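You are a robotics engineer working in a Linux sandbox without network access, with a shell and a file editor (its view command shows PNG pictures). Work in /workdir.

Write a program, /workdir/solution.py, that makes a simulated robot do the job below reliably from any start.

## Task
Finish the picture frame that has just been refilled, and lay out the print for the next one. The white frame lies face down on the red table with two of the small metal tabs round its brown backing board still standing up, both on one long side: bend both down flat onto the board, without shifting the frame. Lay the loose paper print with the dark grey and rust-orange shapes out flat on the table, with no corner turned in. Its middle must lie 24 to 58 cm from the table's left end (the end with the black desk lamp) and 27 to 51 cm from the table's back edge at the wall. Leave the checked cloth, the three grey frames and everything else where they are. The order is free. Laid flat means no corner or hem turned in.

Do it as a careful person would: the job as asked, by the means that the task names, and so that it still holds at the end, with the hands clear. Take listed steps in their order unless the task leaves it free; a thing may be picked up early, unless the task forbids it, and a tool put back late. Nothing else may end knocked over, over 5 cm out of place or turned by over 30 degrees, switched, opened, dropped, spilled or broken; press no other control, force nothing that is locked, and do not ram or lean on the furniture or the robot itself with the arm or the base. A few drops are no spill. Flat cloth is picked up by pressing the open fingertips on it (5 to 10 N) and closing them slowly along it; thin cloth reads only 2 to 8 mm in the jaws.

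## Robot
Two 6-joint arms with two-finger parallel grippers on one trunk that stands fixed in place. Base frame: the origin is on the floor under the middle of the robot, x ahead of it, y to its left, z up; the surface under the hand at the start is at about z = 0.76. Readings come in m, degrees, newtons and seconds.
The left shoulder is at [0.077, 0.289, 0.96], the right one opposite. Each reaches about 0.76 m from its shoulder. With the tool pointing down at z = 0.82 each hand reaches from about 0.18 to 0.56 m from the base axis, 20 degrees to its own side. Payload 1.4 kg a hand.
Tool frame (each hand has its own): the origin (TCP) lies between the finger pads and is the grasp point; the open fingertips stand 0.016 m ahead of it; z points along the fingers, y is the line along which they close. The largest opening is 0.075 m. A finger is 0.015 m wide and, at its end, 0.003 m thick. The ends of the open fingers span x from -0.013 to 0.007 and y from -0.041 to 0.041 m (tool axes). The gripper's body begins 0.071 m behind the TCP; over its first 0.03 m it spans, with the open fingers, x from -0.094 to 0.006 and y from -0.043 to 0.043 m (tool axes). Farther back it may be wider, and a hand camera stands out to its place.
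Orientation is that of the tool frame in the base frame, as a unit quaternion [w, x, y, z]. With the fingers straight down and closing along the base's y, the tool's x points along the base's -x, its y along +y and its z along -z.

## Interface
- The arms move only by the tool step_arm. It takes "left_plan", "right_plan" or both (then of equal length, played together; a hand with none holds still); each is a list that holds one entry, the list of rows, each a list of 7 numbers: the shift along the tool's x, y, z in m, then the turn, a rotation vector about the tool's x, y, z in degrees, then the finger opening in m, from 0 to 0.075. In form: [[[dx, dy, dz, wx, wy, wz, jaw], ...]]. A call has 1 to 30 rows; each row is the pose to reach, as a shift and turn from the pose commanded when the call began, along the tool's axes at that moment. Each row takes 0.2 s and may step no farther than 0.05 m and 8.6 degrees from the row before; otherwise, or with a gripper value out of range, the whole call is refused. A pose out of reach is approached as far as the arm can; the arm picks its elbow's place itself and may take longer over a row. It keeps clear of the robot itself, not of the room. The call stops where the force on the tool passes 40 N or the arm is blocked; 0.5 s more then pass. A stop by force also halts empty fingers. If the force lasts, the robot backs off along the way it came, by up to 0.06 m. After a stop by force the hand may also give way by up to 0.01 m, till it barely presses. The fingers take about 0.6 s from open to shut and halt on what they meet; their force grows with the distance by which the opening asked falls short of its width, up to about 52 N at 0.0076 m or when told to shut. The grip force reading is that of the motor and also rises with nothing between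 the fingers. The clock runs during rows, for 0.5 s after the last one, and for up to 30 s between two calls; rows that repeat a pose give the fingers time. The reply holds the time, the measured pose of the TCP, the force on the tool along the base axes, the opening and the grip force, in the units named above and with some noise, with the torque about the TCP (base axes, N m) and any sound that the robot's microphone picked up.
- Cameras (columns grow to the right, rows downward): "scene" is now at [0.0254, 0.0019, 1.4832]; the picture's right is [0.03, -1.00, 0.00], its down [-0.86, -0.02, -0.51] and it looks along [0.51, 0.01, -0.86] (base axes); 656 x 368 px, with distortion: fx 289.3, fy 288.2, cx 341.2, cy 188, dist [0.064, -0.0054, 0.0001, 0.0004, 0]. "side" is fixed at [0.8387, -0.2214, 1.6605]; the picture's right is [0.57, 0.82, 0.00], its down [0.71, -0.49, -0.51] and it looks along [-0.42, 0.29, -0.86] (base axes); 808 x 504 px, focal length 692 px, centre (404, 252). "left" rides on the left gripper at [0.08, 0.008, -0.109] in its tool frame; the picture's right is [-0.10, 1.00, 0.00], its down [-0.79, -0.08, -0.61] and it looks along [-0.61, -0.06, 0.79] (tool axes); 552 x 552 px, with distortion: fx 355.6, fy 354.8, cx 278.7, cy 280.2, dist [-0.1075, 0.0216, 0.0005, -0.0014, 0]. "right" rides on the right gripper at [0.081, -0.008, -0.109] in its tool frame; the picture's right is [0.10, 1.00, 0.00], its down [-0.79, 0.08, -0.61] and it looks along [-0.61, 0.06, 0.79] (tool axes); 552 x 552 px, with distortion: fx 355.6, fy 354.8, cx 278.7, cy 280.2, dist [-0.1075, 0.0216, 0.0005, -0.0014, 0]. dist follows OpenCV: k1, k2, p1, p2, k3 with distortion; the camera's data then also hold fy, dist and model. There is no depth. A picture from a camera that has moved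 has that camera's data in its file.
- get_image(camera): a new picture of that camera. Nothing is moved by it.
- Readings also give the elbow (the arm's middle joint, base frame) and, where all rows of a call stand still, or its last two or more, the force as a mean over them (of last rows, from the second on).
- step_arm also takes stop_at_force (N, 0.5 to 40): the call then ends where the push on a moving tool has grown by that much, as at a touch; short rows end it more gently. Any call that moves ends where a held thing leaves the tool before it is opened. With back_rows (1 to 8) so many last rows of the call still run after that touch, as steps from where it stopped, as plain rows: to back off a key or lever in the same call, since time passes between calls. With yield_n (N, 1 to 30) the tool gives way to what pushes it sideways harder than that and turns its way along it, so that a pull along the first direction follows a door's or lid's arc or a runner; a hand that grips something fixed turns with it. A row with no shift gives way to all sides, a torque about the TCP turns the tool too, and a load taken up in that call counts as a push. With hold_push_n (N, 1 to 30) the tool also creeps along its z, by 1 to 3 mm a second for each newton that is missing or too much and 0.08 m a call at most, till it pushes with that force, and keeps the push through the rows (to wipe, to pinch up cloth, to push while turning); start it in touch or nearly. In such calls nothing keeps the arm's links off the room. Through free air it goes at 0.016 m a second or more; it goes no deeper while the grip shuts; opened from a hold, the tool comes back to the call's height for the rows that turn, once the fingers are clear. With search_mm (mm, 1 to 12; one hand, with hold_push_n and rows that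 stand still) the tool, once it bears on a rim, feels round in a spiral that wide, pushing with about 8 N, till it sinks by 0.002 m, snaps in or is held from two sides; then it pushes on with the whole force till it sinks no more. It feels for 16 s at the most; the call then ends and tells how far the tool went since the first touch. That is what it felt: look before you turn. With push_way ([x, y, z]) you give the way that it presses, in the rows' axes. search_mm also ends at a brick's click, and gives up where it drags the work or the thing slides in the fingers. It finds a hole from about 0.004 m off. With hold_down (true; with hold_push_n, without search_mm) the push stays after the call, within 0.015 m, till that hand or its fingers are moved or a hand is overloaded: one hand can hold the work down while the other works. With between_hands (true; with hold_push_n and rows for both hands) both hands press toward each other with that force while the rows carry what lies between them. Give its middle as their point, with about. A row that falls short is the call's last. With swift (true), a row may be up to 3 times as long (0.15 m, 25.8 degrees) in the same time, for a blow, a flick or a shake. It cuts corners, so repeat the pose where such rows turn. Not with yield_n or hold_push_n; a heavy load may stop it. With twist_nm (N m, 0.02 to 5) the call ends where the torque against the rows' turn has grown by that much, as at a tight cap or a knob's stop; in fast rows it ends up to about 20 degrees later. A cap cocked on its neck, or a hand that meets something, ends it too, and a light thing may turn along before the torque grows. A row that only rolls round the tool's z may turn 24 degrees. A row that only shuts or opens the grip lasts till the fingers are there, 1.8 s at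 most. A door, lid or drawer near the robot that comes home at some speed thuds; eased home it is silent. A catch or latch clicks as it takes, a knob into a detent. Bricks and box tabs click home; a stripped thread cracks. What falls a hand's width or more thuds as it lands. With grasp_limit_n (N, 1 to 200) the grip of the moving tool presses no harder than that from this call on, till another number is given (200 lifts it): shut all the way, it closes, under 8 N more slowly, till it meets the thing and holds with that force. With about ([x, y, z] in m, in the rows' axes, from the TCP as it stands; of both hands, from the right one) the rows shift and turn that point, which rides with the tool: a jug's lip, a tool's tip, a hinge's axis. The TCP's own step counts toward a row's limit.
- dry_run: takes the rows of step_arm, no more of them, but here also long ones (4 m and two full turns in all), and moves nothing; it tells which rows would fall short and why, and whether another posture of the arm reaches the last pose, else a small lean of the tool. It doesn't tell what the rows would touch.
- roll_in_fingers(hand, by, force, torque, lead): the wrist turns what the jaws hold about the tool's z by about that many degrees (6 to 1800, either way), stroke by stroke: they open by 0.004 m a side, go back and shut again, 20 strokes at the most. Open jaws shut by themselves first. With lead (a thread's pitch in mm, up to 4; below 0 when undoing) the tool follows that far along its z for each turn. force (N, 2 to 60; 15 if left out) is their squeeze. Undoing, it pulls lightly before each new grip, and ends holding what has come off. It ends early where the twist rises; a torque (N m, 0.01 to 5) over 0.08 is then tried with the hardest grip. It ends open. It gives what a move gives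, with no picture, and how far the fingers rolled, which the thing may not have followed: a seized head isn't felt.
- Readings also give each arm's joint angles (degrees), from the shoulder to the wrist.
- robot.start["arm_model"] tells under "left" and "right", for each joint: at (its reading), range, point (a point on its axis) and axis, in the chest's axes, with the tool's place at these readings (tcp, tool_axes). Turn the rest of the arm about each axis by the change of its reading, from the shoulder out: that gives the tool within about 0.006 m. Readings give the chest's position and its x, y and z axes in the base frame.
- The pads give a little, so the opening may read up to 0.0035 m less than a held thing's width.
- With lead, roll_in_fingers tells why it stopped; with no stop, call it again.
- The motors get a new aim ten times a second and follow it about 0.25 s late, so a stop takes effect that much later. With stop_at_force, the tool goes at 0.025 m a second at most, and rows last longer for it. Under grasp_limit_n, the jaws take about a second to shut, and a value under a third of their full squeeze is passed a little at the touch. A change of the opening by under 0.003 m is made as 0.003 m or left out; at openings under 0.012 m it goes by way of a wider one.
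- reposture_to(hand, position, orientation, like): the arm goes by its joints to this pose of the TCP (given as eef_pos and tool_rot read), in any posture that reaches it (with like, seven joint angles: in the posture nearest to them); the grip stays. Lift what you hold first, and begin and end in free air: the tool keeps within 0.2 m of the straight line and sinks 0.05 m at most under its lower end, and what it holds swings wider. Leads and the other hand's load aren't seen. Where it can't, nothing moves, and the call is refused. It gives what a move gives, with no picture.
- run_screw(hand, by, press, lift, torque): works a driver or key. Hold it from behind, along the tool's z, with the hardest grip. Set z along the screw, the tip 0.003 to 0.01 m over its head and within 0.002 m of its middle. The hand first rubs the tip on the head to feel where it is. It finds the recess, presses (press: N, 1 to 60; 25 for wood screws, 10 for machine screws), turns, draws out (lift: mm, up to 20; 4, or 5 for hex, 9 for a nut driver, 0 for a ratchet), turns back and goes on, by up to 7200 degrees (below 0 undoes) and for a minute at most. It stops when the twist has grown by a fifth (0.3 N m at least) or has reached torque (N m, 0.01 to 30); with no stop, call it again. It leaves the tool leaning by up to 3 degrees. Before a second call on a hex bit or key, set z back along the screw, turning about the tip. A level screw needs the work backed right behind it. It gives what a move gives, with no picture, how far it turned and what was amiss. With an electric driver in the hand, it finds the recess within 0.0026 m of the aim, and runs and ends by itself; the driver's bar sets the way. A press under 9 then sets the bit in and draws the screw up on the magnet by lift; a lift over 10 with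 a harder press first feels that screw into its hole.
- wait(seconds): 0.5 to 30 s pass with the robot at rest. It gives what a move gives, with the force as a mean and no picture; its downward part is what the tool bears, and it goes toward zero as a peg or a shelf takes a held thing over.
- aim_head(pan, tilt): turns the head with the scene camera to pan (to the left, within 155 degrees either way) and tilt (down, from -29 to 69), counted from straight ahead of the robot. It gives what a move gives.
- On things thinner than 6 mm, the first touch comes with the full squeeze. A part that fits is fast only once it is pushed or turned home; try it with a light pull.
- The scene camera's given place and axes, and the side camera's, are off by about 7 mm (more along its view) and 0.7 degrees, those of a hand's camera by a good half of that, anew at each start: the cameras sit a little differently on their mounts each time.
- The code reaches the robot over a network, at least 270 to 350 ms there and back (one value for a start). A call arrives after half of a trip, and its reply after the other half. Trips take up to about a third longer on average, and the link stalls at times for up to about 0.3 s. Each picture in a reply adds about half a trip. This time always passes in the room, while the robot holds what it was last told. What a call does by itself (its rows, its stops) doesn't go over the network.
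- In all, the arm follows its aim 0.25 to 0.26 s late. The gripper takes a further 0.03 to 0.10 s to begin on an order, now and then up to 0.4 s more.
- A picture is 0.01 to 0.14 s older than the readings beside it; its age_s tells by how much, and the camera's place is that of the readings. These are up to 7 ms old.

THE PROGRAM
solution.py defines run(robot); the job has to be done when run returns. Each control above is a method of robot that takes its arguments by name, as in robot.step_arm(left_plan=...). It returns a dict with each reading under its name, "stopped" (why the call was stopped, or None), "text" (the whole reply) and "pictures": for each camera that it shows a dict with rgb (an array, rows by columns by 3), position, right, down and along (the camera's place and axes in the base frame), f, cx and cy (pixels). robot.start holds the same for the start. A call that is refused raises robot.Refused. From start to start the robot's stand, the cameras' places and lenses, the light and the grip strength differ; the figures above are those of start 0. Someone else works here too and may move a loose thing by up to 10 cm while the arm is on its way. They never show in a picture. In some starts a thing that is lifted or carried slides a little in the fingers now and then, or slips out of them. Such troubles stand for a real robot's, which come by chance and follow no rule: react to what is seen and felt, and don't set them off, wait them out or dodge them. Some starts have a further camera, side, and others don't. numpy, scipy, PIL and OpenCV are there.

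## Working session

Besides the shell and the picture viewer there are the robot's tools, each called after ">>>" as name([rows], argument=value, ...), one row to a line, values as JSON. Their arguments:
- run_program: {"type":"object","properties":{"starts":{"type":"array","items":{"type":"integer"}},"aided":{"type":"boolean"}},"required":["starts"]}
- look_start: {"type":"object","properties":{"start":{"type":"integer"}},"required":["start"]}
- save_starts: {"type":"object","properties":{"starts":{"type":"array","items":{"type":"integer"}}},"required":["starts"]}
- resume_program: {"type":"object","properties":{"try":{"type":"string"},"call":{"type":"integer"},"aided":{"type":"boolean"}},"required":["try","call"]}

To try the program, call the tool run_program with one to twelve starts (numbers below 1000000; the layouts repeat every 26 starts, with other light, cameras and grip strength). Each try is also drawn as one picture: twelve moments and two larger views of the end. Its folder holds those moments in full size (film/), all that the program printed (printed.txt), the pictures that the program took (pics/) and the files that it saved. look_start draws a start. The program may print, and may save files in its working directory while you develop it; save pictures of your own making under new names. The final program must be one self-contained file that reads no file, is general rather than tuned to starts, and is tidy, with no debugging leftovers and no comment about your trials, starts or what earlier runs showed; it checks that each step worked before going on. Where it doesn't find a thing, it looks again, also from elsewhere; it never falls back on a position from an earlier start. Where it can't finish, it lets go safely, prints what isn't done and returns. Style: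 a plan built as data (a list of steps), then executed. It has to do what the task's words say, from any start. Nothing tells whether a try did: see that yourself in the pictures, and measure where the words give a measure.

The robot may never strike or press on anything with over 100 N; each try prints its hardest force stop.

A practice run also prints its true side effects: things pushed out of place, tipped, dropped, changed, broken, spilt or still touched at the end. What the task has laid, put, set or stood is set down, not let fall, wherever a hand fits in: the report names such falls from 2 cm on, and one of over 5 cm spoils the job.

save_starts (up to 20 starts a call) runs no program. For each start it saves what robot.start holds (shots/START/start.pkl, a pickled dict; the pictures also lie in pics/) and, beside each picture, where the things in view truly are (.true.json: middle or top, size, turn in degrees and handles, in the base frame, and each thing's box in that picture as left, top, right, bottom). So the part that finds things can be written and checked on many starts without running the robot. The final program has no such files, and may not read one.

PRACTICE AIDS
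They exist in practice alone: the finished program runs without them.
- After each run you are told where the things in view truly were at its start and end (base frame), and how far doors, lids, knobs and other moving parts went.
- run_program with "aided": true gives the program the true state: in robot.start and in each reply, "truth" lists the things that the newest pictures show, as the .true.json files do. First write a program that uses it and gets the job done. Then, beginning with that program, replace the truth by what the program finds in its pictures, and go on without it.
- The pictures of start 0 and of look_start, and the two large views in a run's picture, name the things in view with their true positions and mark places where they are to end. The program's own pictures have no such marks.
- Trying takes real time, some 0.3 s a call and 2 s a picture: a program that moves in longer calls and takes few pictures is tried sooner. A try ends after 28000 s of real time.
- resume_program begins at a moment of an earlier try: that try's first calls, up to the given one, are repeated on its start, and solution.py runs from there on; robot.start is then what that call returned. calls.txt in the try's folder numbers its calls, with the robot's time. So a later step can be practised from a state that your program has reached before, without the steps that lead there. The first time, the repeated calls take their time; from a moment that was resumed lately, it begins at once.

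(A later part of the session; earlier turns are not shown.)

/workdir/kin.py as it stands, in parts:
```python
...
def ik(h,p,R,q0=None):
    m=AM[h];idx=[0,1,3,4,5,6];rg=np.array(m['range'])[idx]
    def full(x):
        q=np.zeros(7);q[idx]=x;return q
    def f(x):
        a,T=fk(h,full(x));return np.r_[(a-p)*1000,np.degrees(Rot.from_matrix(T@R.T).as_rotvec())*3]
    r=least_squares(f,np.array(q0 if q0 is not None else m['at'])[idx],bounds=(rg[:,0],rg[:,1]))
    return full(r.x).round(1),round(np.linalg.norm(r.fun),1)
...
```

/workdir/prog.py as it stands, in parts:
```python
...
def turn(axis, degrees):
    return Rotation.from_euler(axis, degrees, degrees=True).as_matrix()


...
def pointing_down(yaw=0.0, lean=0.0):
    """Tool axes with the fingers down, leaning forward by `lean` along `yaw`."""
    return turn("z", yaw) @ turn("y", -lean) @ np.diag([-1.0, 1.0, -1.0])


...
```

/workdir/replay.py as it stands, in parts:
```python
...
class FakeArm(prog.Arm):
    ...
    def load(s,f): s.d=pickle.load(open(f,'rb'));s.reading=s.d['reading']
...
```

```bash
cd /workdir && cat devwrap.py && cat runs/016_start3/log.txt | cut -c1-260 | head -120
```

```text
import sys,pickle,numpy as np
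sys.path.insert(0,'/workdir')
np.set_printoptions(precision=4,suppress=True,linewidth=200)
LOG=open('log.txt','w',buffering=1)
def log(*a): print(*a,file=LOG)
mm=lambda a:'('+' '.join(f'{1000*x:.1f}' for x in a)+')'
class Proxy:
    def __init__(s,r): s.r=r;s.start=r.start;s.Refused=r.Refused;s.n=0;s.k=0;s.last=r.start;s.truth=[]
    def __getattr__(s,name):
        f=getattr(s.r,name)
        def call(**kw):
            s.n+=1;r=f(**kw)
            if name=='step_arm':
                h='left' if 'left_plan' in kw else 'right';s.last=r
                o={k:v for k,v in kw.items() if 'plan' not in k and k!='push_way'}
                log(f"  [{s.n}] {h[0]} t={r['time_s']} n={len(kw[h+'_plan'][0])} p={mm(r[h+'_eef_pos'])} F={r[h+'_contact_force']} gap={r[h+'_finger_gap']} G={r[h+'_grasp_force']} {o or ''} {r['stopped'] or ''} {s.told(r.get('truth',[]))}")
            if name=='get_image':
                d=dict(r);d['reading']={k:v for k,v in s.last.items() if k!='pictures'}
                s.file=f"p{s.k:02d}_{kw['camera']}.pkl";pickle.dump(d,open(s.file,'wb'));s.k+=1
                s.truth=r.get('truth',[]);log(f"  [{s.n}] {s.file} {s.told()}")
            return r
        return call
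    def told(s,truth=None):
        o=[]
        for t in (s.truth if truth is None else truth):
            n=t['name']
            if n=='white picture frame': o.append(f"fr={t['centre'][:2]},{t['yaw']}")
            if 'left tab' in n and 'frame' in n: o.append(f"{n[12]}={t['now']}")
            if 'print' in n: o.append(f"pr={t['centre'][:2]},{t['lies_open']}")
            if 'cloth' in n: o.append(f"cl={t['centre'][:2]}")
        return ' '.join(sorted(o))
def instrument(prog,px):
    look=prog.FrameGuide.look
    def l(s,*a,**k):
        v=look(s,*a,**k)
        log(f"       tip={mm(s.tip)} shift={mm(s.fix[0])} turn={prog.Rotation.from_matrix(s.fix[1]).as_rotvec(degrees=True).round(1)} te={mm(s.tip_error)}")
        pickle.dump((v.position,v.axes),open(px.file.replace('.pkl','.pose'),'wb'))
        return v
    prog.FrameGuide.look=l
    def mk(f,name):
        def g(s,*a,**k): log(name,a);return f(s,*a,**k)
        return g
    prog.Job.view_frame=mk(prog.Job.view_frame,'view_frame')
    prog.PLAN[:]=[st._replace(action=mk(st.action,st.action.__name__)) if st.action else st for st in prog.PLAN]
    for name in('tab_angle','standing_tabs','touch_point','has_left_its_place','find_board','find_zone','find_print'):
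        def mk2(f,name=name):
            def g(*a):
                r=f(*a);log('      ',name,'->',getattr(r,'rect',r));return r
            return g
        setattr(prog,name,mk2(getattr(prog,name)))
def run(robot,patch=None):
    import prog
    px=Proxy(robot);instrument(prog,px)
    if patch: patch(prog,px)
    prog.run(px)
find_tabs (0,)
view_frame (0.07,)
  [1] l t=3.1 n=10 p=(248.3 379.3 995.6) F=[-3.3, -1.0, -2.6] gap=0.0749 G=0.2   cl=[0.599, -0.132] fr=[0.45, -0.34],-90.0 l=90.0 pr=[0.711, 0.019],1.0
  [2] r t=5.6 n=8 p=(246.9 -447.1 996.2) F=[-3.0, 3.0, -1.9] gap=0.0749 G=0.1   fr=[0.45, -0.34],-90.0 l=90.0 pr=[0.711, 0.019],1.0
  [4] p00_scene.pkl fr=[0.45, -0.34],-90.0 l=90.0 pr=[0.711, 0.019],1.0
       find_board -> Rect(centre=array([ 0.4428, -0.3385]), size=array([0.2991, 0.2086]), yaw=-0.6437454223632812)
  [5] r t=10.0 n=6 p=(380.3 -332.0 973.2) F=[-0.8, 0.0, 0.1] gap=0.0 G=42.1   cl=[0.599, -0.132] fr=[0.45, -0.34],-90.0 l=90.0 pr=[0.711, 0.019],1.0
  [6] p01_right.pkl cl=[0.599, -0.132] fr=[0.45, -0.34],-90.0 l=90.0 pr=[0.711, 0.019],1.0
       tip=(-78.3 3.4 190.3) shift=(-15.9 -2.4 9.1) turn=[-1.5 -1.6 -4.1] te=(0.0 0.0 0.0)
  [7] r t=12.7 n=6 p=(400.5 -328.6 867.7) F=[-0.7, -0.4, 1.1] gap=0.0749 G=0.0   cl=[0.599, -0.132] fr=[0.45, -0.34],-90.0 l=90.0 pr=[0.711, 0.019],1.0
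  [8] p02_right.pkl cl=[0.599, -0.132] fr=[0.45, -0.34],-90.0 l=90.0 pr=[0.711, 0.019],1.0
  [9] r t=15.3 n=6 p=(519.0 -334.5 871.0) F=[3.3, -0.4, 1.0] gap=0.0 G=39.3   cl=[0.599, -0.132] fr=[0.45, -0.34],-90.0 l=90.0 pr=[0.711, 0.019],1.0
  [10] p03_right.pkl cl=[0.599, -0.132] fr=[0.45, -0.34],-90.0 l=90.0 pr=[0.711, 0.019],1.0 u=90.0
       tip=(70.2 6.5 77.1) shift=(-14.3 -3.1 7.0) turn=[-1.6 -1.2 -3.9] te=(-8.6 4.2 8.9)
       standing_tabs -> [Tab(u=np.float64(0.07475000000000008), side=1)]
view_frame (-0.07,)
  [11] r t=18.0 n=6 p=(374.1 -328.4 865.5) F=[-2.0, 0.9, -3.3] gap=0.0 G=39.0   cl=[0.599, -0.132] fr=[0.45, -0.34],-90.0 l=90.0 pr=[0.711, 0.019],1.0 u=90.0
  [12] p04_right.pkl cl=[0.599, -0.132] fr=[0.45, -0.34],-90.0 l=90.0 pr=[0.711, 0.019],1.0
       tip=(-75.8 12.5 72.6) shift=(-14.1 -1.7 8.3) turn=[-1.7 -1.5 -3.7] te=(-8.6 4.2 8.9)
       standing_tabs -> [Tab(u=np.float64(-0.07499999999999996), side=1)]
view_frame (np.float64(-0.07499999999999996),)
  [13] r t=20.1 n=3 p=(380.2 -333.6 876.3) F=[3.2, 0.2, 0.1] gap=0.0 G=39.4   cl=[0.599, -0.132] fr=[0.45, -0.34],-90.0 l=90.0 pr=[0.711, 0.019],1.0
  [14] p05_right.pkl cl=[0.599, -0.132] fr=[0.45, -0.34],-90.0 l=90.0 pr=[0.711, 0.019],1.0 u=90.0
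       tip=(-68.8 7.1 84.4) shift=(-14.9 -1.8 8.8) turn=[-1.5 -1.5 -3.8] te=(-8.6 4.2 8.9)
       standing_tabs -> [Tab(u=np.float64(-0.07524999999999996), side=1)]
       tab_angle -> 90
tip_tab (0, 0)
  [15] r t=22.5 n=5 p=(356.5 -229.7 835.5) F=[-3.5, -0.6, 0.8] gap=0.014 G=0.1   cl=[0.599, -0.132] fr=[0.45, -0.34],-90.0 l=90.0 pr=[0.711, 0.019],1.0 u=90.0
  [16] p06_right.pkl cl=[0.599, -0.132] fr=[0.45, -0.34],-90.0 l=90.0 pr=[0.711, 0.019],1.0
       tip=(-92.2 112.7 42.9) shift=(-13.3 0.1 8.2) turn=[-1.4 -1.9 -3.8] te=(-8.6 4.2 8.9)
  [17] r t=25.1 n=5 p=(365.7 -233.5 810.4) F=[-1.7, 1.1, 0.7] gap=0.014 G=0.0   cl=[0.599, -0.132] fr=[0.45, -0.34],-90.0 l=90.0 pr=[0.711, 0.019],1.0
  [18] p07_right.pkl cl=[0.599, -0.132] fr=[0.45, -0.34],-90.0 l=90.0 pr=[0.711, 0.019],1.0
       tip=(-83.1 108.9 17.8) shift=(-13.3 0.1 8.2) turn=[-1.4 -1.8 -3.8] te=(-8.6 4.2 8.9)
  [19] r t=27.4 n=4 p=(371.5 -237.5 794.1) F=[-3.8, 0.2, 0.3] gap=0.014 G=0.1   cl=[0.599, -0.132] fr=[0.45, -0.34],-90.0 l=90.0 pr=[0.711, 0.019],1.0
  [20] p08_right.pkl cl=[0.599, -0.132] fr=[0.45, -0.34],-90.0 l=90.0 pr=[0.711, 0.019],1.0
       tip=(-77.2 104.8 1.8) shift=(-13.2 -0.1 8.4) turn=[-1.4 -1.8 -3.8] te=(-8.6 4.2 8.9)
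  [21] r t=30.4 n=8 p=(370.9 -236.7 794.6) F=[-3.7, 0.4, 1.0] gap=0.014 G=0.1   cl=[0.599, -0.132] fr=[0.45, -0.34],-90.0 l=90.0 pr=[0.711, 0.019],1.0
  [22] p09_right.pkl cl=[0.599, -0.132] fr=[0.45, -0.34],-90.0 l=90.0 pr=[0.711, 0.019],1.0
       tip=(-78.0 105.4 2.0) shift=(-13.4 -0.3 8.2) turn=[-1.4 -1.8 -3.8] te=(-8.6 4.2 8.9)
  [23] r t=33.4 n=8 p=(375.0 -235.6 795.2) F=[-3.3, 0.3, 1.1] gap=0.014 G=0.0   cl=[0.599, -0.132] fr=[0.45, -0.34],-90.0 l=90.0 pr=[0.711, 0.019],1.0
  [24] p10_right.pkl cl=[0.599, -0.132] fr=[0.45, -0.34],-90.0 l=90.0 pr=[0.711, 0.019],1.0
       tip=(-73.7 106.6 2.7) shift=(-13.2 -0.3 8.3) turn=[-1.4 -1.8 -3.8] te=(-8.6 4.2 8.9)
  [25] r t=35.6 n=3 p=(375.7 -235.7 794.8) F=[-4.4, -0.1, 1.8] gap=0.0 G=52.2   cl=[0.599, -0.132] fr=[0.45, -0.34],-90.0 l=89.9 pr=[0.711, 0.019],1.0
  [26] r t=38.7 n=11 p=(379.6 -251.3 789.1) F=[-3.3, 1.9, 3.3] gap=0.0 G=51.9   cl=[0.599, -0.132] fr=[0.451, -0.341],-90.0 l=40.8 pr=[0.711, 0.019],1.0
  [27] r t=40.4 n=3 p=(379.9 -251.8 788.6) F=[-2.5, 1.4, 2.8] gap=0.0058 G=0.0   cl=[0.599, -0.132] fr=[0.451, -0.341],-90.0 l=40.7 pr=[0.711, 0.019],1.0
  [28] r t=41.9 n=3 p=(378.2 -278.8 820.8) F=[-0.2, 0.5, -1.7] gap=0.0061 G=0.0   cl=[0.599, -0.132] fr=[0.451, -0.341],-90.0 l=40.7 pr=[0.711, 0.019],1.0
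view_frame (np.float64(-0.07499999999999996),)
  [29] r t=44.8 n=10 p=(373.6 -338.3 873.7) F=[2.2, -1.0, -1.2] gap=0.0 G=42.5   cl=[0.599, -0.132] fr=[0.451, -0.341],-90.0 l=40.7 pr=[0.711, 0.019],1.0
  [30] p11_right.pkl cl=[0.599, -0.132] fr=[0.451, -0.341],-90.0 l=40.7 pr=[0.711, 0.019],1.0 u=90.0
       tip=(-77.3 2.3 81.5) shift=(-16.3 -1.8 8.7) turn=[-1.6 -1.6 -4.1] te=(-8.6 4.2 8.9)
       standing_tabs -> []
       tab_angle -> 42.562155027192475
press_tab (0, 0)
  [31] r t=47.2 n=5 p=(357.4 -237.2 852.4) F=[-1.4, -0.3, 1.2] gap=0.0 G=42.2   cl=[0.599, -0.132] fr=[0.451, -0.341],-90.0 l=40.7 pr=[0.711, 0.019],1.0 u=90.0
  [32] p12_right.pkl cl=[0.599, -0.132] fr=[0.451, -0.341],-90.0 l=40.7 pr=[0.711, 0.019],1.0
       tip=(-92.7 106.7 60.0) shift=(-14.9 1.8 8.2) turn=[-1.3 -1.9 -3.9] te=(-8.6 4.2 8.9)
  [33] r t=50.1 n=7 p=(371.5 -246.7 804.1) F=[-1.9, 1.2, 0.8] gap=0.0 G=42.7   cl=[0.599, -0.132] fr=[0.451, -0.341],-90.0 l=40.7 pr=[0.711, 0.019],1.0
  [34] p13_right.pkl cl=[0.599, -0.132] fr=[0.451, -0.341],-90.0 l=40.7 pr=[0.711, 0.019],1.0
       tip=(-78.5 96.9 11.9) shift=(-14.9 1.4 8.5) turn=[-1.3 -1.8 -3.9] te=(-8.6 4.2 8.9)
  [35] r t=54.1 n=13 p=(372.1 -249.4 787.2) F=[-3.5, 0.0, 18.3] gap=0.0 G=42.9 {'hold_push_n': 18}  cl=[0.599, -0.132] fr=[0.451, -0.341],-90.0 l=-0.0 pr=[0.711, 0.019],1.0
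  [36] r t=55.7 n=4 p=(368.5 -251.2 853.2) F=[-0.8, -0.3, -1.6] gap=0.0 G=42.2   cl=[0.599, -0.132] fr=[0.451, -0.341],-90.0 l=-0.0 pr=[0.711, 0.019],1.0
view_frame (np.float64(-0.07499999999999996),)
  [37] r t=57.7 n=5 p=(373.7 -334.5 870.0) F=[0.7, -0.4, -1.8] gap=0.0 G=42.9   cl=[0.599, -0.132] fr=[0.451, -0.341],-90.0 l=-0.0 pr=[0.711, 0.019],1.0
  [38] p14_right.pkl cl=[0.599, -0.132] fr=[0.451, -0.341],-90.0 l=-0.0 pr=[0.711, 0.019],1.0 u=90.0
       tip=(-77.0 7.0 77.4) shift=(-15.8 -0.6 8.4) turn=[-1.8 -1.6 -3.9] te=(-8.6 4.2 8.9)
       standing_tabs -> []
       tab_angle -> 2.992041407335872
view_frame (np.float64(0.07475000000000008),)
  [39] r t=59.9 n=6 p=(517.7 -337.6 879.8) F=[7.5, -1.8, 1.4] gap=0.0 G=41.6   cl=[0.599, -0.132] fr=[0.451, -0.341],-90.0 l=-0.0 pr=[0.711, 0.019],1.0 u=90.0
  [40] p15_right.pkl cl=[0.599, -0.132] fr=[0.451, -0.341],-90.0 l=-0.0 pr=[0.711, 0.019],1.0 u=90.0
       tip=(68.1 4.2 87.4) shift=(-15.3 -2.5 8.3) turn=[-1.6 -1.5 -4. ] te=(-8.6 4.2 8.9)
       standing_tabs -> [Tab(u=np.float64(0.07500000000000015), side=1)]
       tab_angle -> 90
tip_tab (1, 0)
  [41] r t=62.4 n=5 p=(503.5 -227.3 839.3) F=[-7.8, -2.1, 0.2] gap=0.014 G=0.1   cl=[0.599, -0.132] fr=[0.451, -0.341],-90.0 l=-0.0 pr=[0.711, 0.019],1.0 u=90.0
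  [42] p16_right.pkl cl=[0.599, -0.132] fr=[0.451, -0.341],-90.0 l=-0.0 pr=[0.711, 0.019],1.0
       tip=(52.6 116.7 46.1) shift=(-15.4 -0.1 7.6) turn=[-1.5 -1.7 -3.9] te=(-8.6 4.2 8.9)
  [43] r t=64.9 n=5 p=(516.8 -235.2 806.7) F=[-4.4, -0.7, 1.0] gap=0.014 G=0.0   cl=[0.599, -0.132] fr=[0.451, -0.341],-90.0 l=-0.0 pr=[0.711, 0.019],1.0
  [44] p17_right.pkl cl=[0.599, -0.132] fr=[0.451, -0.341],-90.0 l=-0.0 pr=[0.711, 0.019],1.0 u=90.0
       tip=(65.5 109.2 13.3) shift=(-15.7 0.3 7.4) turn=[-1.5 -1.8 -3.9] te=(-8.6 4.2 8.9)
  [45] r t=67.1 n=4 p=(527.8 -236.5 796.0) F=[-6.8, -0.6, 0.2] gap=0.014 G=0.0   cl=[0.599, -0.132] fr=[0.451, -0.341],-90.0 l=-0.0 pr=[0.711, 0.019],1.0 u=90.0
  [46] p18_right.pkl cl=[0.599, -0.132] fr=[0.451, -0.341],-90.0 l=-0.0 pr=[0.711, 0.019],1.0 u=90.0
       tip=(76.5 107.9 2.7) shift=(-15.9 0.1 7.4) turn=[-1.5 -1.8 -3.9] te=(-8.6 4.2 8.9)
  [47] r t=69.3 n=3 p=(527.9 -236.6 796.0) F=[-6.5, -1.1, 1.2] gap=0.0 G=51.8   cl=[0.599, -0.132] fr=[0.452, -0.341],-90.0 l=-0.0 pr=[0.711, 0.019],1.0 u=90.0
  [48] r t=72.4 n=11 p=(527.9 -255.3 792.8) F=[-2.5, -0.2, 2.6] gap=0.0 G=52.0   cl=[0.599, -0.132] fr=[0.452, -0.341],-90.0 l=-0.0 pr=[0.711, 0.019],1.0 u=41.7
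  [49] r t=74.1 n=3 p=(527.9 -254.4 790.9) F=[-1.5, -0.3, 3.0] gap=0.0058 G=0.1   cl=[0.599, -0.132] fr=[0.452, -0.341],-90.0 l=-0.0 pr=[0.711, 0.019],1.0 u=41.7
  [50] r t=75.1 n=3 p=(526.2 -257.2 790.6) F=[-1.5, 0.5, 1.8] gap=0.0061 G=0.0   cl=[0.599, -0.132] fr=[0.452, -0.341],-90.0 l=-0.0 pr=[0.711, 0.019],1.0 u=41.7
view_frame (np.float64(0.07475000000000008),)
  [51] r t=77.6 n=10 p=(520.5 -326.9 843.7) F=[1.6, -0.3, -3.8] gap=0.0 G=51.7   cl=[0.599, -0.132] fr=[0.448, -0.424],-90.0 l=-0.0 pr=[0.711, 0.019],1.0 u=92.0
  [52] r t=78.6 n=3 p=(521.5 -329.4 852.0) F=[11.7, -1.1, -3.3] gap=0.0 G=51.0   cl=[0.599, -0.132] fr=[0.448, -0.428],-90.0 l=-0.0 pr=[0.711, 0.019],1.0 u=92.0
  [53] r t=79.8 n=3 p=(521.9 -332.3 868.1) F=[-9.2, -0.1, -3.1] gap=0.0 G=51.4   cl=[0.599, -0.132] fr=[0.452, -0.43],-89.0 l=-0.0 pr=[0.711, 0.019],1.0 u=92.0
  [54] p19_right.pkl cl=[0.599, -0.132] fr=[0.452, -0.43],-90.0 l=-0.0 pr=[0.711, 0.019],1.0
view_frame (np.float64(0.07475000000000008),)
  [55] r t=83.2 n=10 p=(252.2 -448.0 1000.5) F=[2.9, -0.9, 1.0] gap=0.0 G=42.6   fr=[0.31, -0.474],-95.0 l=0.0 pr=[0.711, 0.019],1.0
  [56] p20_scene.pkl fr=[0.31, -0.474],-95.0 l=0.0 pr=[0.711, 0.019],1.0
       find_board -> Rect(centre=array([ 0.3095, -0.4697]), size=array([0.2821, 0.2024]), yaw=-6.4830780029296875)
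  [57] r t=85.0 n=2 p=(242.5 -453.0 975.7) F=[1.7, -0.8, 1.2] gap=0.0 G=42.0   fr=[0.31, -0.474],-95.0 l=0.0 pr=[0.711, 0.019],1.0
  [58] p21_right.pkl fr=[0.31, -0.474],-95.0 l=0.0 pr=[0.711, 0.019],1.0
       tip=(-73.1 18.3 196.8) shift=(-4.7 9.4 13.1) turn=[-4.4  0.4 -4.9] te=(0.0 0.0 0.0)
  [59] r t=87.5 n=6 p=(254.3 -466.3 859.0) F=[0.0, 0.8, 2.2] gap=0.0749 G=0.0   fr=[0.31, -0.474],-95.0 l=0.0 pr=[0.711, 0.019],1.0
  [60] p22_right.pkl fr=[0.31, -0.474],-95.0 l=0.0 pr=[0.711, 0.019],1.0
  [61] r t=90.1 n=6 p=(376.8 -486.0 862.8) F=[-4.6, 2.9, -1.2] gap=0.0 G=40.0   cl=[0.599, -0.132] fr=[0.31, -0.474],-95.0 l=0.0 pr=[0.711, 0.019],1.0
  [62] p23_right.pkl cl=[0.599, -0.132] fr=[0.31, -0.474],-95.0 l=0.0 pr=[0.711, 0.019],1.0 u=92.0
       tip=(69.5 -4.5 71.7) shift=(-7.7 -1.3 9.4) turn=[-4.5  0.6 -5.1] te=(-8.4 4.1 8.5)
       standing_tabs -> [Tab(u=np.float64(0.07450000000000015), side=1)]
       tab_angle -> 90
tip_tab (1, 1)
  [63] r t=92.7 n=6 p=(374.3 -370.5 835.8) F=[-2.4, 0.8, 1.2] gap=0.0202 G=0.0   cl=[0.599, -0.132] fr=[0.31, -0.474],-95.0 l=0.0 pr=[0.711, 0.019],1.0 u=92.0
  [64] p24_right.pkl cl=[0.599, -0.132] fr=[0.31, -0.474],-95.0 l=0.0 pr=[0.711, 0.019],1.0 u=92.0
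       tip=(54.3 111.2 43.4) shift=(-7.3 -0.2 8.1) turn=[-4.3  0.3 -5. ] te=(-8.4 4.1 8.5)
  [65] r t=95.2 n=5 p=(386.3 -374.1 808.5) F=[-3.8, 0.7, 1.4] gap=0.0202 G=0.1   cl=[0.599, -0.132] fr=[0.31, -0.474],-95.0 l=0.0 pr=[0.711, 0.019],1.0 u=92.0
  [66] p25_right.pkl cl=[0.599, -0.132] fr=[0.31, -0.474],-95.0 l=0.0 pr=[0.711, 0.019],1.0 u=92.0
       tip=(66.0 108.0 14.8) shift=(-7.7 -1.2 6.8) turn=[-4.3  0.2 -4.9] te=(-8.4 4.1 8.5)
  [67] r t=97.5 n=4 p=(394.9 -376.3 796.8) F=[-3.8, 1.3, 0.6] gap=0.0202 G=0.1   cl=[0.599, -0.132] fr=[0.31, -0.474],-95.0 l=0.0 pr=[0.711, 0.019],1.0 u=92.0
  [68] p26_right.pkl cl=[0.599, -0.132] fr=[0.31, -0.474],-95.0 l=0.0 pr=[0.711, 0.019],1.0 u=92.0
       tip=(74.6 105.8 2.6) shift=(-7.9 -2.1 6.4) turn=[-4.3  0.2 -5. ] te=(-8.4 4.1 8.5)
  [69] r t=99.8 n=3 p=(396.2 -376.7 796.6) F=[-2.4, 1.3, 0.6] gap=0.0 G=51.8   cl=[0.599, -0.132] fr=[0.31, -0.475],-95.0 l=0.0 pr=[0.711, 0.019],1.0 u=90.3
  [70] r t=102.9 n=11 p=(397.9 -391.6 792.3) F=[-3.4, 2.8, 3.7] gap=0.0 G=51.7   cl=[0.599, -0.132] fr=[0.31, -0.475],-95.0 l=0.0 pr=[0.711, 0.019],1.0 u=39.9
  [71] r t=104.3 n=3 p=(398.0 -390.4 792.1) F=[-0.5, 1.3, 3.0] gap=0.0058 G=0.1   cl=[0.599, -0.132] fr=[0.31, -0.475],-95.0 l=0.0 pr=[0.711, 0.019],1.0 u=39.9
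  [72] r t=106.0 n=3 p=(391.5 -419.3 821.6) F=[-1.1, 1.1, -1.3] gap=0.0061 G=0.1   cl=[0.599, -0.132] fr=[0.31, -0.475],-95.0 l=0.0 pr=[0.711, 0.019],1.0 u=39.9
```

```bash
cd /workdir && ls runs/016_start3 | head -60 | tr '\n' ' '; sed -n 44,56p runs/016_start3/calls.txt | cut -c1-600; cat runs/016_start3/printed.txt | head -20; sed -n 325,404p prog.py
```

```text
calls.txt film film.png log.txt p00_scene.pkl p01_right.pkl p01_right.pose p02_right.pkl p03_right.pkl p03_right.pose p04_right.pkl p04_right.pose p05_right.pkl p05_right.pose p06_right.pkl p06_right.pose p07_right.pkl p07_right.pose p08_right.pkl p08_right.pose p09_right.pkl p09_right.pose p10_right.pkl p10_right.pose p11_right.pkl p11_right.pose p12_right.pkl p12_right.pose p13_right.pkl p13_right.pose p14_right.pkl p14_right.pose p15_right.pkl p15_right.pose p16_right.pkl p16_right.pose p17_right.pkl p17_right.pose p18_right.pkl p18_right.pose p19_right.pkl p20_scene.pkl p21_right.pkl p21_right.pose p22_right.pkl p23_right.pkl p23_right.pose p24_right.pkl p24_right.pose p25_right.pkl p25_right.pose p26_right.pkl p26_right.pose p27_right.pkl p27_right.pose p28_right.pkl p28_right.pose p29_right.pkl p29_right.pose p30_right.pkl 44 65.2 s get_image
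45 67.1 s step_arm
46 67.5 s get_image
47 69.3 s step_arm
48 72.4 s step_arm
49 74.1 s step_arm
50 75.1 s step_arm
51 77.6 s step_arm
52 78.6 s step_arm
53 79.8 s step_arm
54 80.1 s get_image
55 83.2 s step_arm
56 83.5 s get_image
tip the far tab over: the frame is not where it was
Done.
        runs, count = label(light < 0.6 * median_filter(np.nan_to_num(light), 61))
        spans = [us[runs == 1 + k] for k in range(count)]
        tabs += [Tab(span.mean(), side) for span in spans if 0.002 < np.ptp(span) < 0.009]
    return tabs


def tab_tip(angle):
    """The v and z of a tab's free end, when it stands at `angle` to the board."""
    return (TAB_ROOT - TAB_LENGTH * np.cos(np.radians(angle)),
            BOARD_Z + TAB_LENGTH * np.sin(np.radians(angle)))


def tab_angle(view, tab):
    """A tab's angle to the board, by how far it shows grey over the board.

    One that shows over neither board nor rim lies before the dark gap between them.
    """
    if any(other.side == tab.side and abs(other.u - tab.u) < 0.01
           for other in standing_tabs(view, tab.u)):
        return 90
    us, vs = tab.u + np.arange(-0.012, 0.012, 0.0004), np.arange(0.088, 0.1045, 0.0002)
    rgb = view.colours(view.project(grid(us, tab.side * vs, BOARD_Z)))
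    if np.isnan(rgb).any():
        raise Setback("the tab is out of sight")
    bluish = cv2.GaussianBlur(np.log((rgb[..., 2] + 4) / (rgb[..., 0] + 4)), (0, 0), 1.5)
    grey = (bluish - np.median(bluish, axis=0) > 0.3)[abs(us - tab.u) < 0.007].sum(0) >= 4
    if grey.sum() < 4:
        return LEANING
    angles = np.arange(0, 70)
    v, z = tab_tip(angles)
    eye_v, eye_z = tab.side * view.position[1], view.position[2]
    seen_at = eye_v + (v - eye_v) * (eye_z - BOARD_Z) / (eye_z - z)
    return float(np.interp(vs[grey][0], seen_at, angles))


def finger_end(view, expected, way):
    """The pixel at the end of a dark finger that points along `way`."""
    across = np.array([-way[1], way[0]])
    steps = np.arange(-30, 30.1, 0.25)
    patch = view.colours(expected + steps[:, None, None] * way + steps[None, :, None] * across)[..., 0]
    threshold = np.mean(np.percentile(patch, (4, 70)))
    count, labels = cv2.connectedComponents((patch < threshold).astype(np.uint8))
    entering = np.bincount(labels[0], minlength=count + 1)[1:]
    finger = labels == 1 + entering.argmax()
    rows = np.nonzero(finger.sum(1) >= 12)[0]
    if len(rows) < 20:
        raise Setback("the fingertips cannot be made out")
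    column = np.nonzero(finger[rows[-9]])[0].mean()
    return expected + steps[rows[-1]] * way + (steps[0] + 0.25 * column) * across


def fingertip_error(view, position, axes, gap):
    """Where the camera sees the open fingertips, from where they are read, in tool axes."""
    span = np.array([0, gap + TIP_THICKNESS, 0])
    front = FINGERTIP + [TIP_HALF_WIDTH, 0, 0]
    ends = []
    for side in (-0.5, 0.5):
        point = position + axes @ (front + side * span)
        expected = view.project(point)
        way = view.project(point + 0.001 * axes[:, 2]) - expected
        ends.append(finger_end(view, expected, way / np.linalg.norm(way)))
    rays = view.rays(ends) @ view.axes.T @ axes
    depths = np.linalg.lstsq(np.stack([-rays[0], rays[1]], 1), span, rcond=None)[0]
    error = (view.position - position) @ axes + depths @ rays / 2 - front
    if np.linalg.norm(error) > 0.016:
        raise Setback("the fingertips are not seen where they should be")
    return error


# ---------------------------------------------------------------- the robot

class Arm:
    """One arm, moved by the place of its fingertips and the axes of its tool."""

    def __init__(self, robot, hand):
        self.robot, self.hand = robot, hand
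        self.reading = robot.start
        self.jaw = min(WIDE_OPEN, self.read("finger_gap"))

    def read(self, name):
```

```bash
cd /workdir && cat > solution.py <<'E'
def run(robot):
    s=robot.start
    print({k:v for k,v in s.items() if k not in('pictures','truth','arm_model')})
E
```

```text
(no output)
```

>>> resume_program(try="016_start3", call=50, aided=true)

```text
start 3: the program ran to its end; ended at 75 s after 0 calls; force stops 0; side effects: frame white tab1 is still touched; picture: runs/017_start3/film.png
truly, at the start (base frame, m): rust abstract print middle [0.711, 0.019, 0.761], its own corners [[0.567, 0.131, 0.761], [0.557, -0.079, 0.761], [0.854, -0.092, 0.761], [0.864, 0.118, 0.761]], 100% lying open; near left table part top [0.615, 0.32, 0.76], turned -90.0 degrees; white frame lower left tab middle [0.375, -0.234, 0.779], turned to 90.0 degrees (shut 0.0, open 92.0); white frame bottom tab middle [0.306, -0.34, 0.772], turned to -0.0 degrees (shut 0.0, open 92.0); white frame backing board middle [0.45, -0.34, 0.77], turned -90.0 degrees; white picture frame middle [0.45, -0.34, 0.768], turned -90.0 degrees; white frame lower right tab middle [0.375, -0.44, 0.772], turned to -0.0 degrees (shut 0.0, open 92.0); right table drawer middle [0.447, -0.183, 0.671], slid to 0.0 (shut 0.0, open 0.34); checked cloth middle [0.599, -0.132, 0.766], its own corners [[0.664, -0.178, 0.765], [0.681, -0.206, 0.763], [0.686, -0.2, 0.761], [0.602, -0.121, 0.77]], 26% lying open; white frame upper right tab middle [0.525, -0.44, 0.772], turned to -0.0 degrees (shut 0.0, open 92.0)
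truly, at the end (base frame, m): rust abstract print middle [0.711, 0.019, 0.761], its own corners [[0.567, 0.131, 0.761], [0.557, -0.079, 0.761], [0.854, -0.092, 0.761], [0.864, 0.118, 0.761]], 100% lying open; near left table part top [0.615, 0.32, 0.76], turned -90.0 degrees; white frame upper left tab middle [0.527, -0.239, 0.776], turned to 41.7 degrees (shut 0.0, open 92.0); white frame lower left tab middle [0.377, -0.241, 0.772], turned to -0.0 degrees (shut 0.0, open 92.0); white frame hanger ring middle [0.568, -0.341, 0.773], turned to -0.0 degrees (shut 0.0, open 165.0); white frame backing board middle [0.451, -0.341, 0.77], turned -90.0 degrees; white picture frame middle [0.452, -0.341, 0.768], turned -90.0 degrees; checked cloth middle [0.599, -0.132, 0.766], its own corners [[0.664, -0.178, 0.765], [0.681, -0.206, 0.763], [0.686, -0.2, 0.761], [0.602, -0.121, 0.77]], 26% lying open; right table drawer middle [0.447, -0.183, 0.671], slid to 0.0 (shut 0.0, open 0.34); left table drawer middle [0.447, 0.39, 0.671], slid to 0.0 (shut 0.0, open 0.34); spray bottle middle [0.53, 0.65, 0.895], turned -80.0 degrees; dry-wipe marker middle [0.576, 0.546, 0.769], turned -108.0 degrees
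truly, parts that move: white frame lower left tab turns from 0 (shut) to 92 (open) degrees: 90 at the start, -0 to 90 on the way, -0 at the end; white frame bottom tab turns from 0 (shut) to 92 (open) degrees: -0 at the start, -0 to -0 on the way, -0 at the end; white frame lower right tab turns from 0 (shut) to 92 (open) degrees: -0 at the start, -0 to -0 on the way, -0 at the end; right table drawer slides from 0 (shut) to 340 (open) mm: 0 at the start, 0 to 0 on the way, 0 at the end; white frame upper right tab turns from 0 (shut) to 92 (open) degrees: -0 at the start, -0 to -0 on the way, -0 at the end; left table drawer slides from 0 (shut) to 340 (open) mm: 0 at the start, 0 to 0 on the way, 0 at the end; spray bottle trigger turns from 0 (shut) to 20 (open) degrees: -0 at the start, -0 to -0 on the way, -0 at the end; white frame upper left tab turns from 0 (shut) to 92 (open) degrees: 41.7 at the start, 41.7 to 41.7 on the way, 41.7 at the end
{'stopped': None, 'text': "time_s: 75.1\nleft_eef_pos: [0.2496, 0.3797, 0.9967]\nleft_tool_rot: [0.002, -0.001, 1.0, 0.004]\nleft_contact_force: [-1.8, -0.3, -1.1]\nleft_wrist_torque: [0.09, -0.02, 0.01]\nleft_finger_gap: 0.0749\nleft_grasp_force: 0.2\nleft_joint angles: [-18.6, -5.9, 0.0, 106.3, 79.1, 90.4, -18.4]\nleft_elbow: [0.053, 0.2981, 1.223]\nright_eef_pos: [0.5258, -0.2572, 0.7905]\nright_tool_rot: [0.007, -0.026, 0.897, 0.442]\nright_contact_force: [-1.1, 1.0, 0.4]\nright_wrist_torque: [0.06, 0.0, -0.08]\nright_finger_gap: 0.0061\nright_grasp_force: 0.1\nright_joint angles: [-9.7, 88.0, 0.0, 16.6, 88.7, 38.8, -19.3]\nright_elbow: [0.34, -0.3481, 0.969]\nright hand out of reach, approached as far as the arm can: row 1 (row 1: joint 4 at its end (1 is at the shoulder); short by 0.019 m and 0.0 degrees)\nright joints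 allow a turn about the tool's z of: [140.0, -100.0]\nchest position: [-0.0, -0.0001, 0.96]\nchest axes: [[1.0, 0.0, 0.0], [0.0, 1.0, 0.0], [0.0, 0.0, 1.0]]\nhead pan, tilt: [5.1, 52.0]", 'time_s': 75.1, 'left_eef_pos': [0.2496, 0.3797, 0.9967], 'left_tool_rot': [0.002, -0.001, 1.0, 0.004], 'left_contact_force': [-1.8, -0.3, -1.1], 'left_wrist_torque': [0.09, -0.02, 0.01], 'left_finger_gap': 0.0749, 'left_grasp_force': 0.2, 'left_joint angles': [-18.6, -5.9, 0.0, 106.3, 79.1, 90.4, -18.4], 'left_elbow': [0.053, 0.2981, 1.223], 'right_eef_pos': [0.5258, -0.2572, 0.7905], 'right_tool_rot': [0.007, -0.026, 0.897, 0.442], 'right_contact_force': [-1.1, 1.0, 0.4], 'right_wrist_torque': [0.06, 0.0, -0.08], 'right_finger_gap': 0.0061, 'right_grasp_force': 0.1, 'right_joint angles': [-9.7, 88.0, 0.0, 16.6, 88.7, 38.8, -19.3], 'right_elbow': [0.34, -0.3481, 0.969], 'right hand out of reach, approached as far as the arm can': 'row 1 (row 1: joint 4 at its end (1 is at the shoulder); short by 0.019 m and 0.0 degrees)', "right joints allow a turn about the tool's z of": [140.0, -100.0], 'chest position': [-0.0, -0.0001, 0.96], 'chest axes': [[1.0, 0.0, 0.0], [0.0, 1.0, 0.0], [0.0, 0.0, 1.0]], 'head pan, tilt': [5.1, 52.0]}
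```

```bash
cd /workdir && cat kin.py && cat fr.py
```

```text
import numpy as np,pickle
from scipy.spatial.transform import Rotation as Rot
from scipy.optimize import least_squares
AM=pickle.load(open('/workdir/shots/0/start.pkl','rb'))['arm_model']
CH=np.array([0,0,0.96])
def fk(h,q,pts=False):
    m=AM[h];R=np.eye(3);t=np.zeros(3);P=[]
    for i in range(7):
        a=np.array(m['axis'][i]);p=np.array(m['point'][i])
        P.append(R@p+t+CH)
        if not a.any(): continue
        r=Rot.from_rotvec(a/np.linalg.norm(a)*np.radians(q[i]-m['at'][i])).as_matrix()
        t=R@(p-r@p)+t;R=R@r
    T=R@np.array(m['tool_axes']).T
    if pts: return P
    return R@np.array(m['tcp'])+t+CH,T
def ik(h,p,R,q0=None):
    m=AM[h];idx=[0,1,3,4,5,6];rg=np.array(m['range'])[idx]
    def full(x):
        q=np.zeros(7);q[idx]=x;return q
    def f(x):
        a,T=fk(h,full(x));return np.r_[(a-p)*1000,np.degrees(Rot.from_matrix(T@R.T).as_rotvec())*3]
    r=least_squares(f,np.array(q0 if q0 is not None else m['at'])[idx],bounds=(rg[:,0],rg[:,1]))
    return full(r.x).round(1),round(np.linalg.norm(r.fun),1)
DOWN=np.diag([-1.,1,-1])
def ori(yaw=0,pitch=0,roll=0):
    # pitch>0: fingers point forward; roll>0 fingers point to +y
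    return (Rot.from_euler('z',yaw,degrees=True)*Rot.from_euler('y',-pitch,degrees=True)*Rot.from_euler('x',roll,degrees=True)).as_matrix()@DOWN
if __name__=='__main__':
    for p in [(0.275,-0.284,0.79),(0.425,-0.284,0.79),(0.525,-0.234,0.79),(0.6,-0.234,0.79),(0.2,-0.284,0.79)]:
        for o in [(0,0,0),(0,20,0),(0,0,-20),(-90,0,0),(-90,20,0),(90,0,0)]:
            print('R',p,o,*ik('right',np.array(p),ori(*o)))
    for p in [(0.60,0.08,0.78),(0.66,0.06,0.78),(0.5,0.38,0.78),(0.35,-0.28,0.79),(0.22,-0.3,0.79),(0.55,-0.1,0.78)]:
        for o in [(0,0,0),(0,20,0),(0,35,0),(-20,35,0),(-60,35,0),(-70,50,0)]:
            print('L',p,o,*ik('left',np.array(p),ori(*o)))
import sys,glob,re
for d in sorted(glob.glob(f'runs/{sys.argv[1]}*'),key=lambda s:int(s.split('start')[1])):
    out=[];last=None;sec='';tip='';looks=0;pr=None
    for l in open(d+'/log.txt'):
        if not l.startswith(' '):
            sec=l.split()[0]
            if sec in('tip_tab','press_tab','slide_print'): out.append('\n   '+sec[:5]);looks=0
        m=re.search(r'tip=\((.*?)\)',l)
        if m: tip=m[1];looks+=1
        ev=''
        m=re.search(r' r t=.* n=(\d+) .*F=\[.*, (.*?)\] gap=(\S+) G=(\S+)',l)
        if m and sec=='tip_tab':
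            if m[1]=='3' and float(m[4])>5: ev='shut';out.append(f'{looks}x({tip})')
            elif int(m[1])>8 and float(m[4])>5: ev='roll';out.append('F'+m[2])
            elif m[1]=='3': ev='rel'
        if m and sec=='press_tab' and 'hold' in l: out.append(f'{looks}x({tip}) F{m[2]}');ev='press'
        m=re.search(r' l t=.*F=\[.*, (.*?)\] gap.*hold',l)
        if m: out.append('F'+m[1])
        m=re.search(r'fr=\[(.*?), (.*?)\],(\S+)',l)
        if m:
            f=(round(float(m[1])*1000),round(float(m[2])*1000),round(float(m[3])))
            if last is None: f0=f
            elif f!=last: out.append(ev+str(tuple(a-b for a,b in zip(f,f0))).replace(' ',''))
            last=f
        if 'right.pkl' in l: T=','.join(re.findall(r' ([lu]=\S+)',l))
        if 'scene.pkl' in l: P=' '.join(re.findall(r' ((?:pr|cl)=\[.*?\])',l))
        m=re.search(r'tab_angle -> (\S+)',l)
        if m and float(m[1])!=90: out.append(f'[{T} seen {float(m[1]):.0f}]')
        m=re.search(r'find_print -> Rect\(centre=array\((.*?)\)',l)
        if m and sec=='slide_print': out.append(P+' seen'+m[1])
    print(d[5:],' '.join(out),'\n  ',open(d+'/printed.txt').read().strip())
```

```bash
cd /workdir && python -c "
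import pickle
s=pickle.load(open('shots/3/start.pkl','rb'))
import pprint;pprint.pprint(s['arm_model']['right'],width=200,compact=True)"
```

```text
{'at': [22.7, 2.07, 0.0, 92.76, 85.06, 89.72, 22.76],
 'axis': [[0.0, 0.0, 1.0], [-0.3858, 0.9226, 0.0], [0.0, 0.0, 0.0], [-0.3858, 0.9226, 0.0], [-0.3858, 0.9226, 0.0], [-0.9226, -0.3858, -0.002], [0.0, 0.0053, -1.0]],
 'point': [[0.06, -0.3, -0.0409], [0.0784, -0.2923, 0.0], [0.0784, -0.2923, 0.0], [0.0872, -0.2886, 0.2638], [0.3171, -0.1924, 0.303], [0.3537, -0.1772, 0.2291], [0.3173, -0.1922, 0.1937]],
 'range': [[-148.0, 173.0], [-88.0, 118.0], [0.0, 0.0], [2.0, 175.0], [-88.0, 88.0], [2.0, 178.0], [-118.0, 118.0]],
 'slides': [False, False, False, False, False, False, False],
 'tcp': [0.2733, -0.1915, 0.0627],
 'tool_axes': [[-1.0, 0.001, 0.0], [0.001, 1.0, 0.0053], [0.0, 0.0053, -1.0]]}
```

```bash
cd /workdir && cat > reach2.py <<'E'
from kin import *
import prog
def tcp(tip,R): return np.array(tip)-R@prog.FINGERTIP
for name,tabs in dict(A=[(0.375,-0.234),(0.525,-0.234)],B=[(0.275,-0.284),(0.425,-0.284)],C=[(0.325,-0.284),(0.475,-0.284)],far=[(0.6,-0.234),(0.625,-0.3),(0.525,-0.14),(0.525,-0.33)],near=[(0.2,-0.28)]).items():
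  for t in tabs:
    for lean in (0,8,15,25):
        o=[]
        for roll,d in ((0,(0,0,0)),(50,(0,-0.005,-0.005)),(50,(0,-0.035,0.04)),(50,(-0.015,-0.025,0.035))):
            R=prog.turn('x',roll)@prog.pointing_down(lean=lean)
            q,e=ik('right',tcp(np.r_[t,0.778]+d,R),R,[0,50,0,50,60,80,0])
            o.append(f'el{q[3]:.0f} wp{q[4]:.0f} wy{q[5]:.0f} e{e}')
        print(name,t,lean,' | '.join(o))
E
python reach2.py
```

```text
A (0.375, -0.234) 0 el108 wp40 wy90 e0.0 | el104 wp45 wy42 e0.0 | el98 wp59 wy43 e0.0 | el104 wp54 wy43 e0.0
A (0.375, -0.234) 8 el117 wp29 wy92 e0.0 | el115 wp30 wy40 e0.0 | el109 wp45 wy40 e0.0 | el115 wp41 wy40 e0.0
A (0.375, -0.234) 15 el126 wp19 wy93 e0.0 | el124 wp15 wy39 e0.0 | el118 wp33 wy38 e0.0 | el124 wp28 wy38 e0.0
A (0.375, -0.234) 25 el137 wp4 wy96 e0.0 | el138 wp-8 wy38 e0.0 | el132 wp12 wy37 e0.0 | el137 wp8 wy37 e0.0
A (0.525, -0.234) 0 el44 wp70 wy90 e0.0 | el34 wp77 wy41 e0.0 | el25 wp88 wy41 e3.9 | el40 wp80 wy41 e0.0
A (0.525, -0.234) 8 el66 wp51 wy91 e0.0 | el63 wp51 wy40 e0.0 | el55 wp64 wy40 e0.0 | el66 wp58 wy40 e0.0
A (0.525, -0.234) 15 el80 wp38 wy92 e0.0 | el80 wp32 wy39 e0.0 | el73 wp45 wy39 e0.0 | el81 wp40 wy39 e0.0
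A (0.525, -0.234) 25 el96 wp19 wy94 e0.0 | el98 wp6 wy40 e0.0 | el94 wp20 wy39 e0.0 | el100 wp15 wy39 e0.0
B (0.275, -0.284) 0 el136 wp30 wy90 e0.0 | el122 wp48 wy47 e0.0 | el116 wp62 wy49 e0.0 | el121 wp59 wy49 e0.0
B (0.275, -0.284) 8 el144 wp21 wy91 e0.0 | el129 wp38 wy43 e0.0 | el123 wp55 wy45 e0.0 | el128 wp52 wy45 e0.0
B (0.275, -0.284) 15 el151 wp14 wy91 e0.0 | el136 wp30 wy40 e0.0 | el129 wp48 wy42 e0.0 | el134 wp46 wy42 e0.0
B (0.275, -0.284) 25 el161 wp2 wy92 e0.0 | el146 wp15 wy36 e0.0 | el138 wp38 wy37 e0.0 | el142 wp36 wy37 e0.0
B (0.425, -0.284) 0 el94 wp46 wy90 e0.0 | el80 wp62 wy43 e0.0 | el72 wp75 wy44 e0.0 | el80 wp70 wy44 e0.0
B (0.425, -0.284) 8 el105 wp34 wy90 e0.0 | el93 wp47 wy40 e0.0 | el86 wp61 wy41 e0.0 | el93 wp56 wy41 e0.0
B (0.425, -0.284) 15 el114 wp23 wy91 e0.0 | el104 wp32 wy38 e0.0 | el97 wp48 wy39 e0.0 | el103 wp44 wy39 e0.0
B (0.425, -0.284) 25 el127 wp7 wy91 e0.0 | el118 wp10 wy37 e0.0 | el112 wp27 wy36 e0.0 | el117 wp23 wy36 e0.0
C (0.325, -0.284) 0 el123 wp34 wy90 e0.0 | el110 wp51 wy45 e0.0 | el104 wp65 wy47 e0.0 | el110 wp61 wy47 e0.0
C (0.325, -0.284) 8 el132 wp24 wy90 e0.0 | el119 wp40 wy42 e0.0 | el112 wp55 wy43 e0.0 | el118 wp52 wy43 e0.0
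C (0.325, -0.284) 15 el140 wp15 wy91 e0.0 | el127 wp29 wy39 e0.0 | el120 wp46 wy40 e0.0 | el125 wp43 wy40 e0.0
C (0.325, -0.284) 25 el151 wp1 wy92 e0.0 | el139 wp10 wy36 e0.0 | el131 wp31 wy36 e0.0 | el136 wp29 wy36 e0.0
C (0.475, -0.284) 0 el74 wp55 wy90 e0.0 | el57 wp72 wy42 e0.0 | el47 wp86 wy44 e0.0 | el59 wp78 wy43 e0.0
C (0.475, -0.284) 8 el88 wp41 wy90 e0.0 | el76 wp53 wy40 e0.0 | el68 wp67 wy41 e0.0 | el76 wp62 wy40 e0.0
C (0.475, -0.284) 15 el99 wp29 wy91 e0.0 | el89 wp37 wy38 e0.0 | el82 wp51 wy38 e0.0 | el89 wp47 wy38 e0.0
C (0.475, -0.284) 25 el113 wp12 wy91 e0.0 | el106 wp12 wy38 e0.0 | el100 wp28 wy36 e0.0 | el106 wp24 wy37 e0.0
far (0.6, -0.234) 0 el14 wp76 wy90 e33.0 | el14 wp72 wy41 e34.3 | el14 wp77 wy41 e40.8 | el14 wp80 wy41 e31.2
far (0.6, -0.234) 8 el14 wp74 wy91 e12.3 | el14 wp69 wy40 e12.9 | el14 wp75 wy40 e19.5 | el14 wp78 wy40 e9.9
far (0.6, -0.234) 15 el36 wp58 wy92 e0.0 | el38 wp52 wy40 e0.0 | el14 wp72 wy39 e0.7 | el43 wp56 wy39 e0.0
far (0.6, -0.234) 25 el67 wp33 wy93 e0.0 | el70 wp19 wy41 e0.0 | el65 wp31 wy40 e0.0 | el73 wp25 wy40 e0.0
far (0.625, -0.3) 0 el14 wp72 wy90 e45.2 | el14 wp69 wy41 e58.6 | el14 wp73 wy41 e66.6 | el14 wp76 wy41 e56.9
far (0.625, -0.3) 8 el14 wp70 wy90 e24.3 | el14 wp66 wy40 e37.4 | el14 wp70 wy40 e45.5 | el14 wp74 wy40 e35.8
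far (0.625, -0.3) 15 el14 wp68 wy90 e6.0 | el14 wp63 wy39 e18.8 | el14 wp68 wy39 e26.8 | el14 wp71 wy39 e17.2
far (0.625, -0.3) 25 el56 wp38 wy90 e0.0 | el42 wp41 wy39 e0.0 | el14 wp64 wy38 e0.1 | el44 wp47 wy38 e0.0
far (0.525, -0.14) 0 el14 wp84 wy90 e1.5 | el53 wp55 wy40 e0.0 | el47 wp67 wy40 e0.0 | el59 wp59 wy40 e0.0
far (0.525, -0.14) 8 el54 wp58 wy92 e0.0 | el74 wp32 wy41 e0.0 | el71 wp44 wy40 e0.0 | el78 wp38 wy40 e0.0
far (0.525, -0.14) 15 el70 wp43 wy95 e0.0 | el88 wp14 wy43 e0.0 | el86 wp26 wy41 e0.0 | el92 wp21 wy42 e0.0
far (0.525, -0.14) 25 el88 wp24 wy98 e0.0 | el104 wp-9 wy47 e0.0 | el103 wp2 wy45 e0.0 | el108 wp-2 wy46 e0.0
far (0.525, -0.33) 0 el46 wp68 wy90 e0.0 | el20 wp88 wy43 e16.7 | el27 wp88 wy44 e28.2 | el32 wp88 wy44 e19.1
far (0.525, -0.33) 8 el68 wp50 wy90 e0.0 | el32 wp79 wy40 e0.0 | el25 wp88 wy41 e7.9 | el33 wp86 wy41 e0.0
far (0.525, -0.33) 15 el81 wp37 wy89 e0.0 | el59 wp56 wy38 e0.0 | el46 wp72 wy39 e0.0 | el58 wp65 wy39 e0.0
far (0.525, -0.33) 25 el98 wp18 wy88 e0.0 | el82 wp29 wy37 e0.0 | el74 wp44 wy36 e0.0 | el82 wp39 wy36 e0.0
near (0.2, -0.28) 0 el153 wp28 wy90 e0.0 | el138 wp44 wy51 e0.0 | el131 wp60 wy54 e0.0 | el136 wp57 wy54 e0.0
near (0.2, -0.28) 8 el160 wp22 wy91 e0.0 | el143 wp38 wy47 e0.0 | el136 wp56 wy51 e0.0 | el141 wp54 wy51 e0.0
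near (0.2, -0.28) 15 el166 wp18 wy92 e0.0 | el148 wp33 wy44 e0.0 | el140 wp53 wy47 e0.0 | el145 wp51 wy48 e0.0
near (0.2, -0.28) 25 el174 wp16 wy95 e0.0 | el154 wp26 wy40 e0.0 | el146 wp49 wy43 e0.0 | el150 wp48 wy44 e0.0
```

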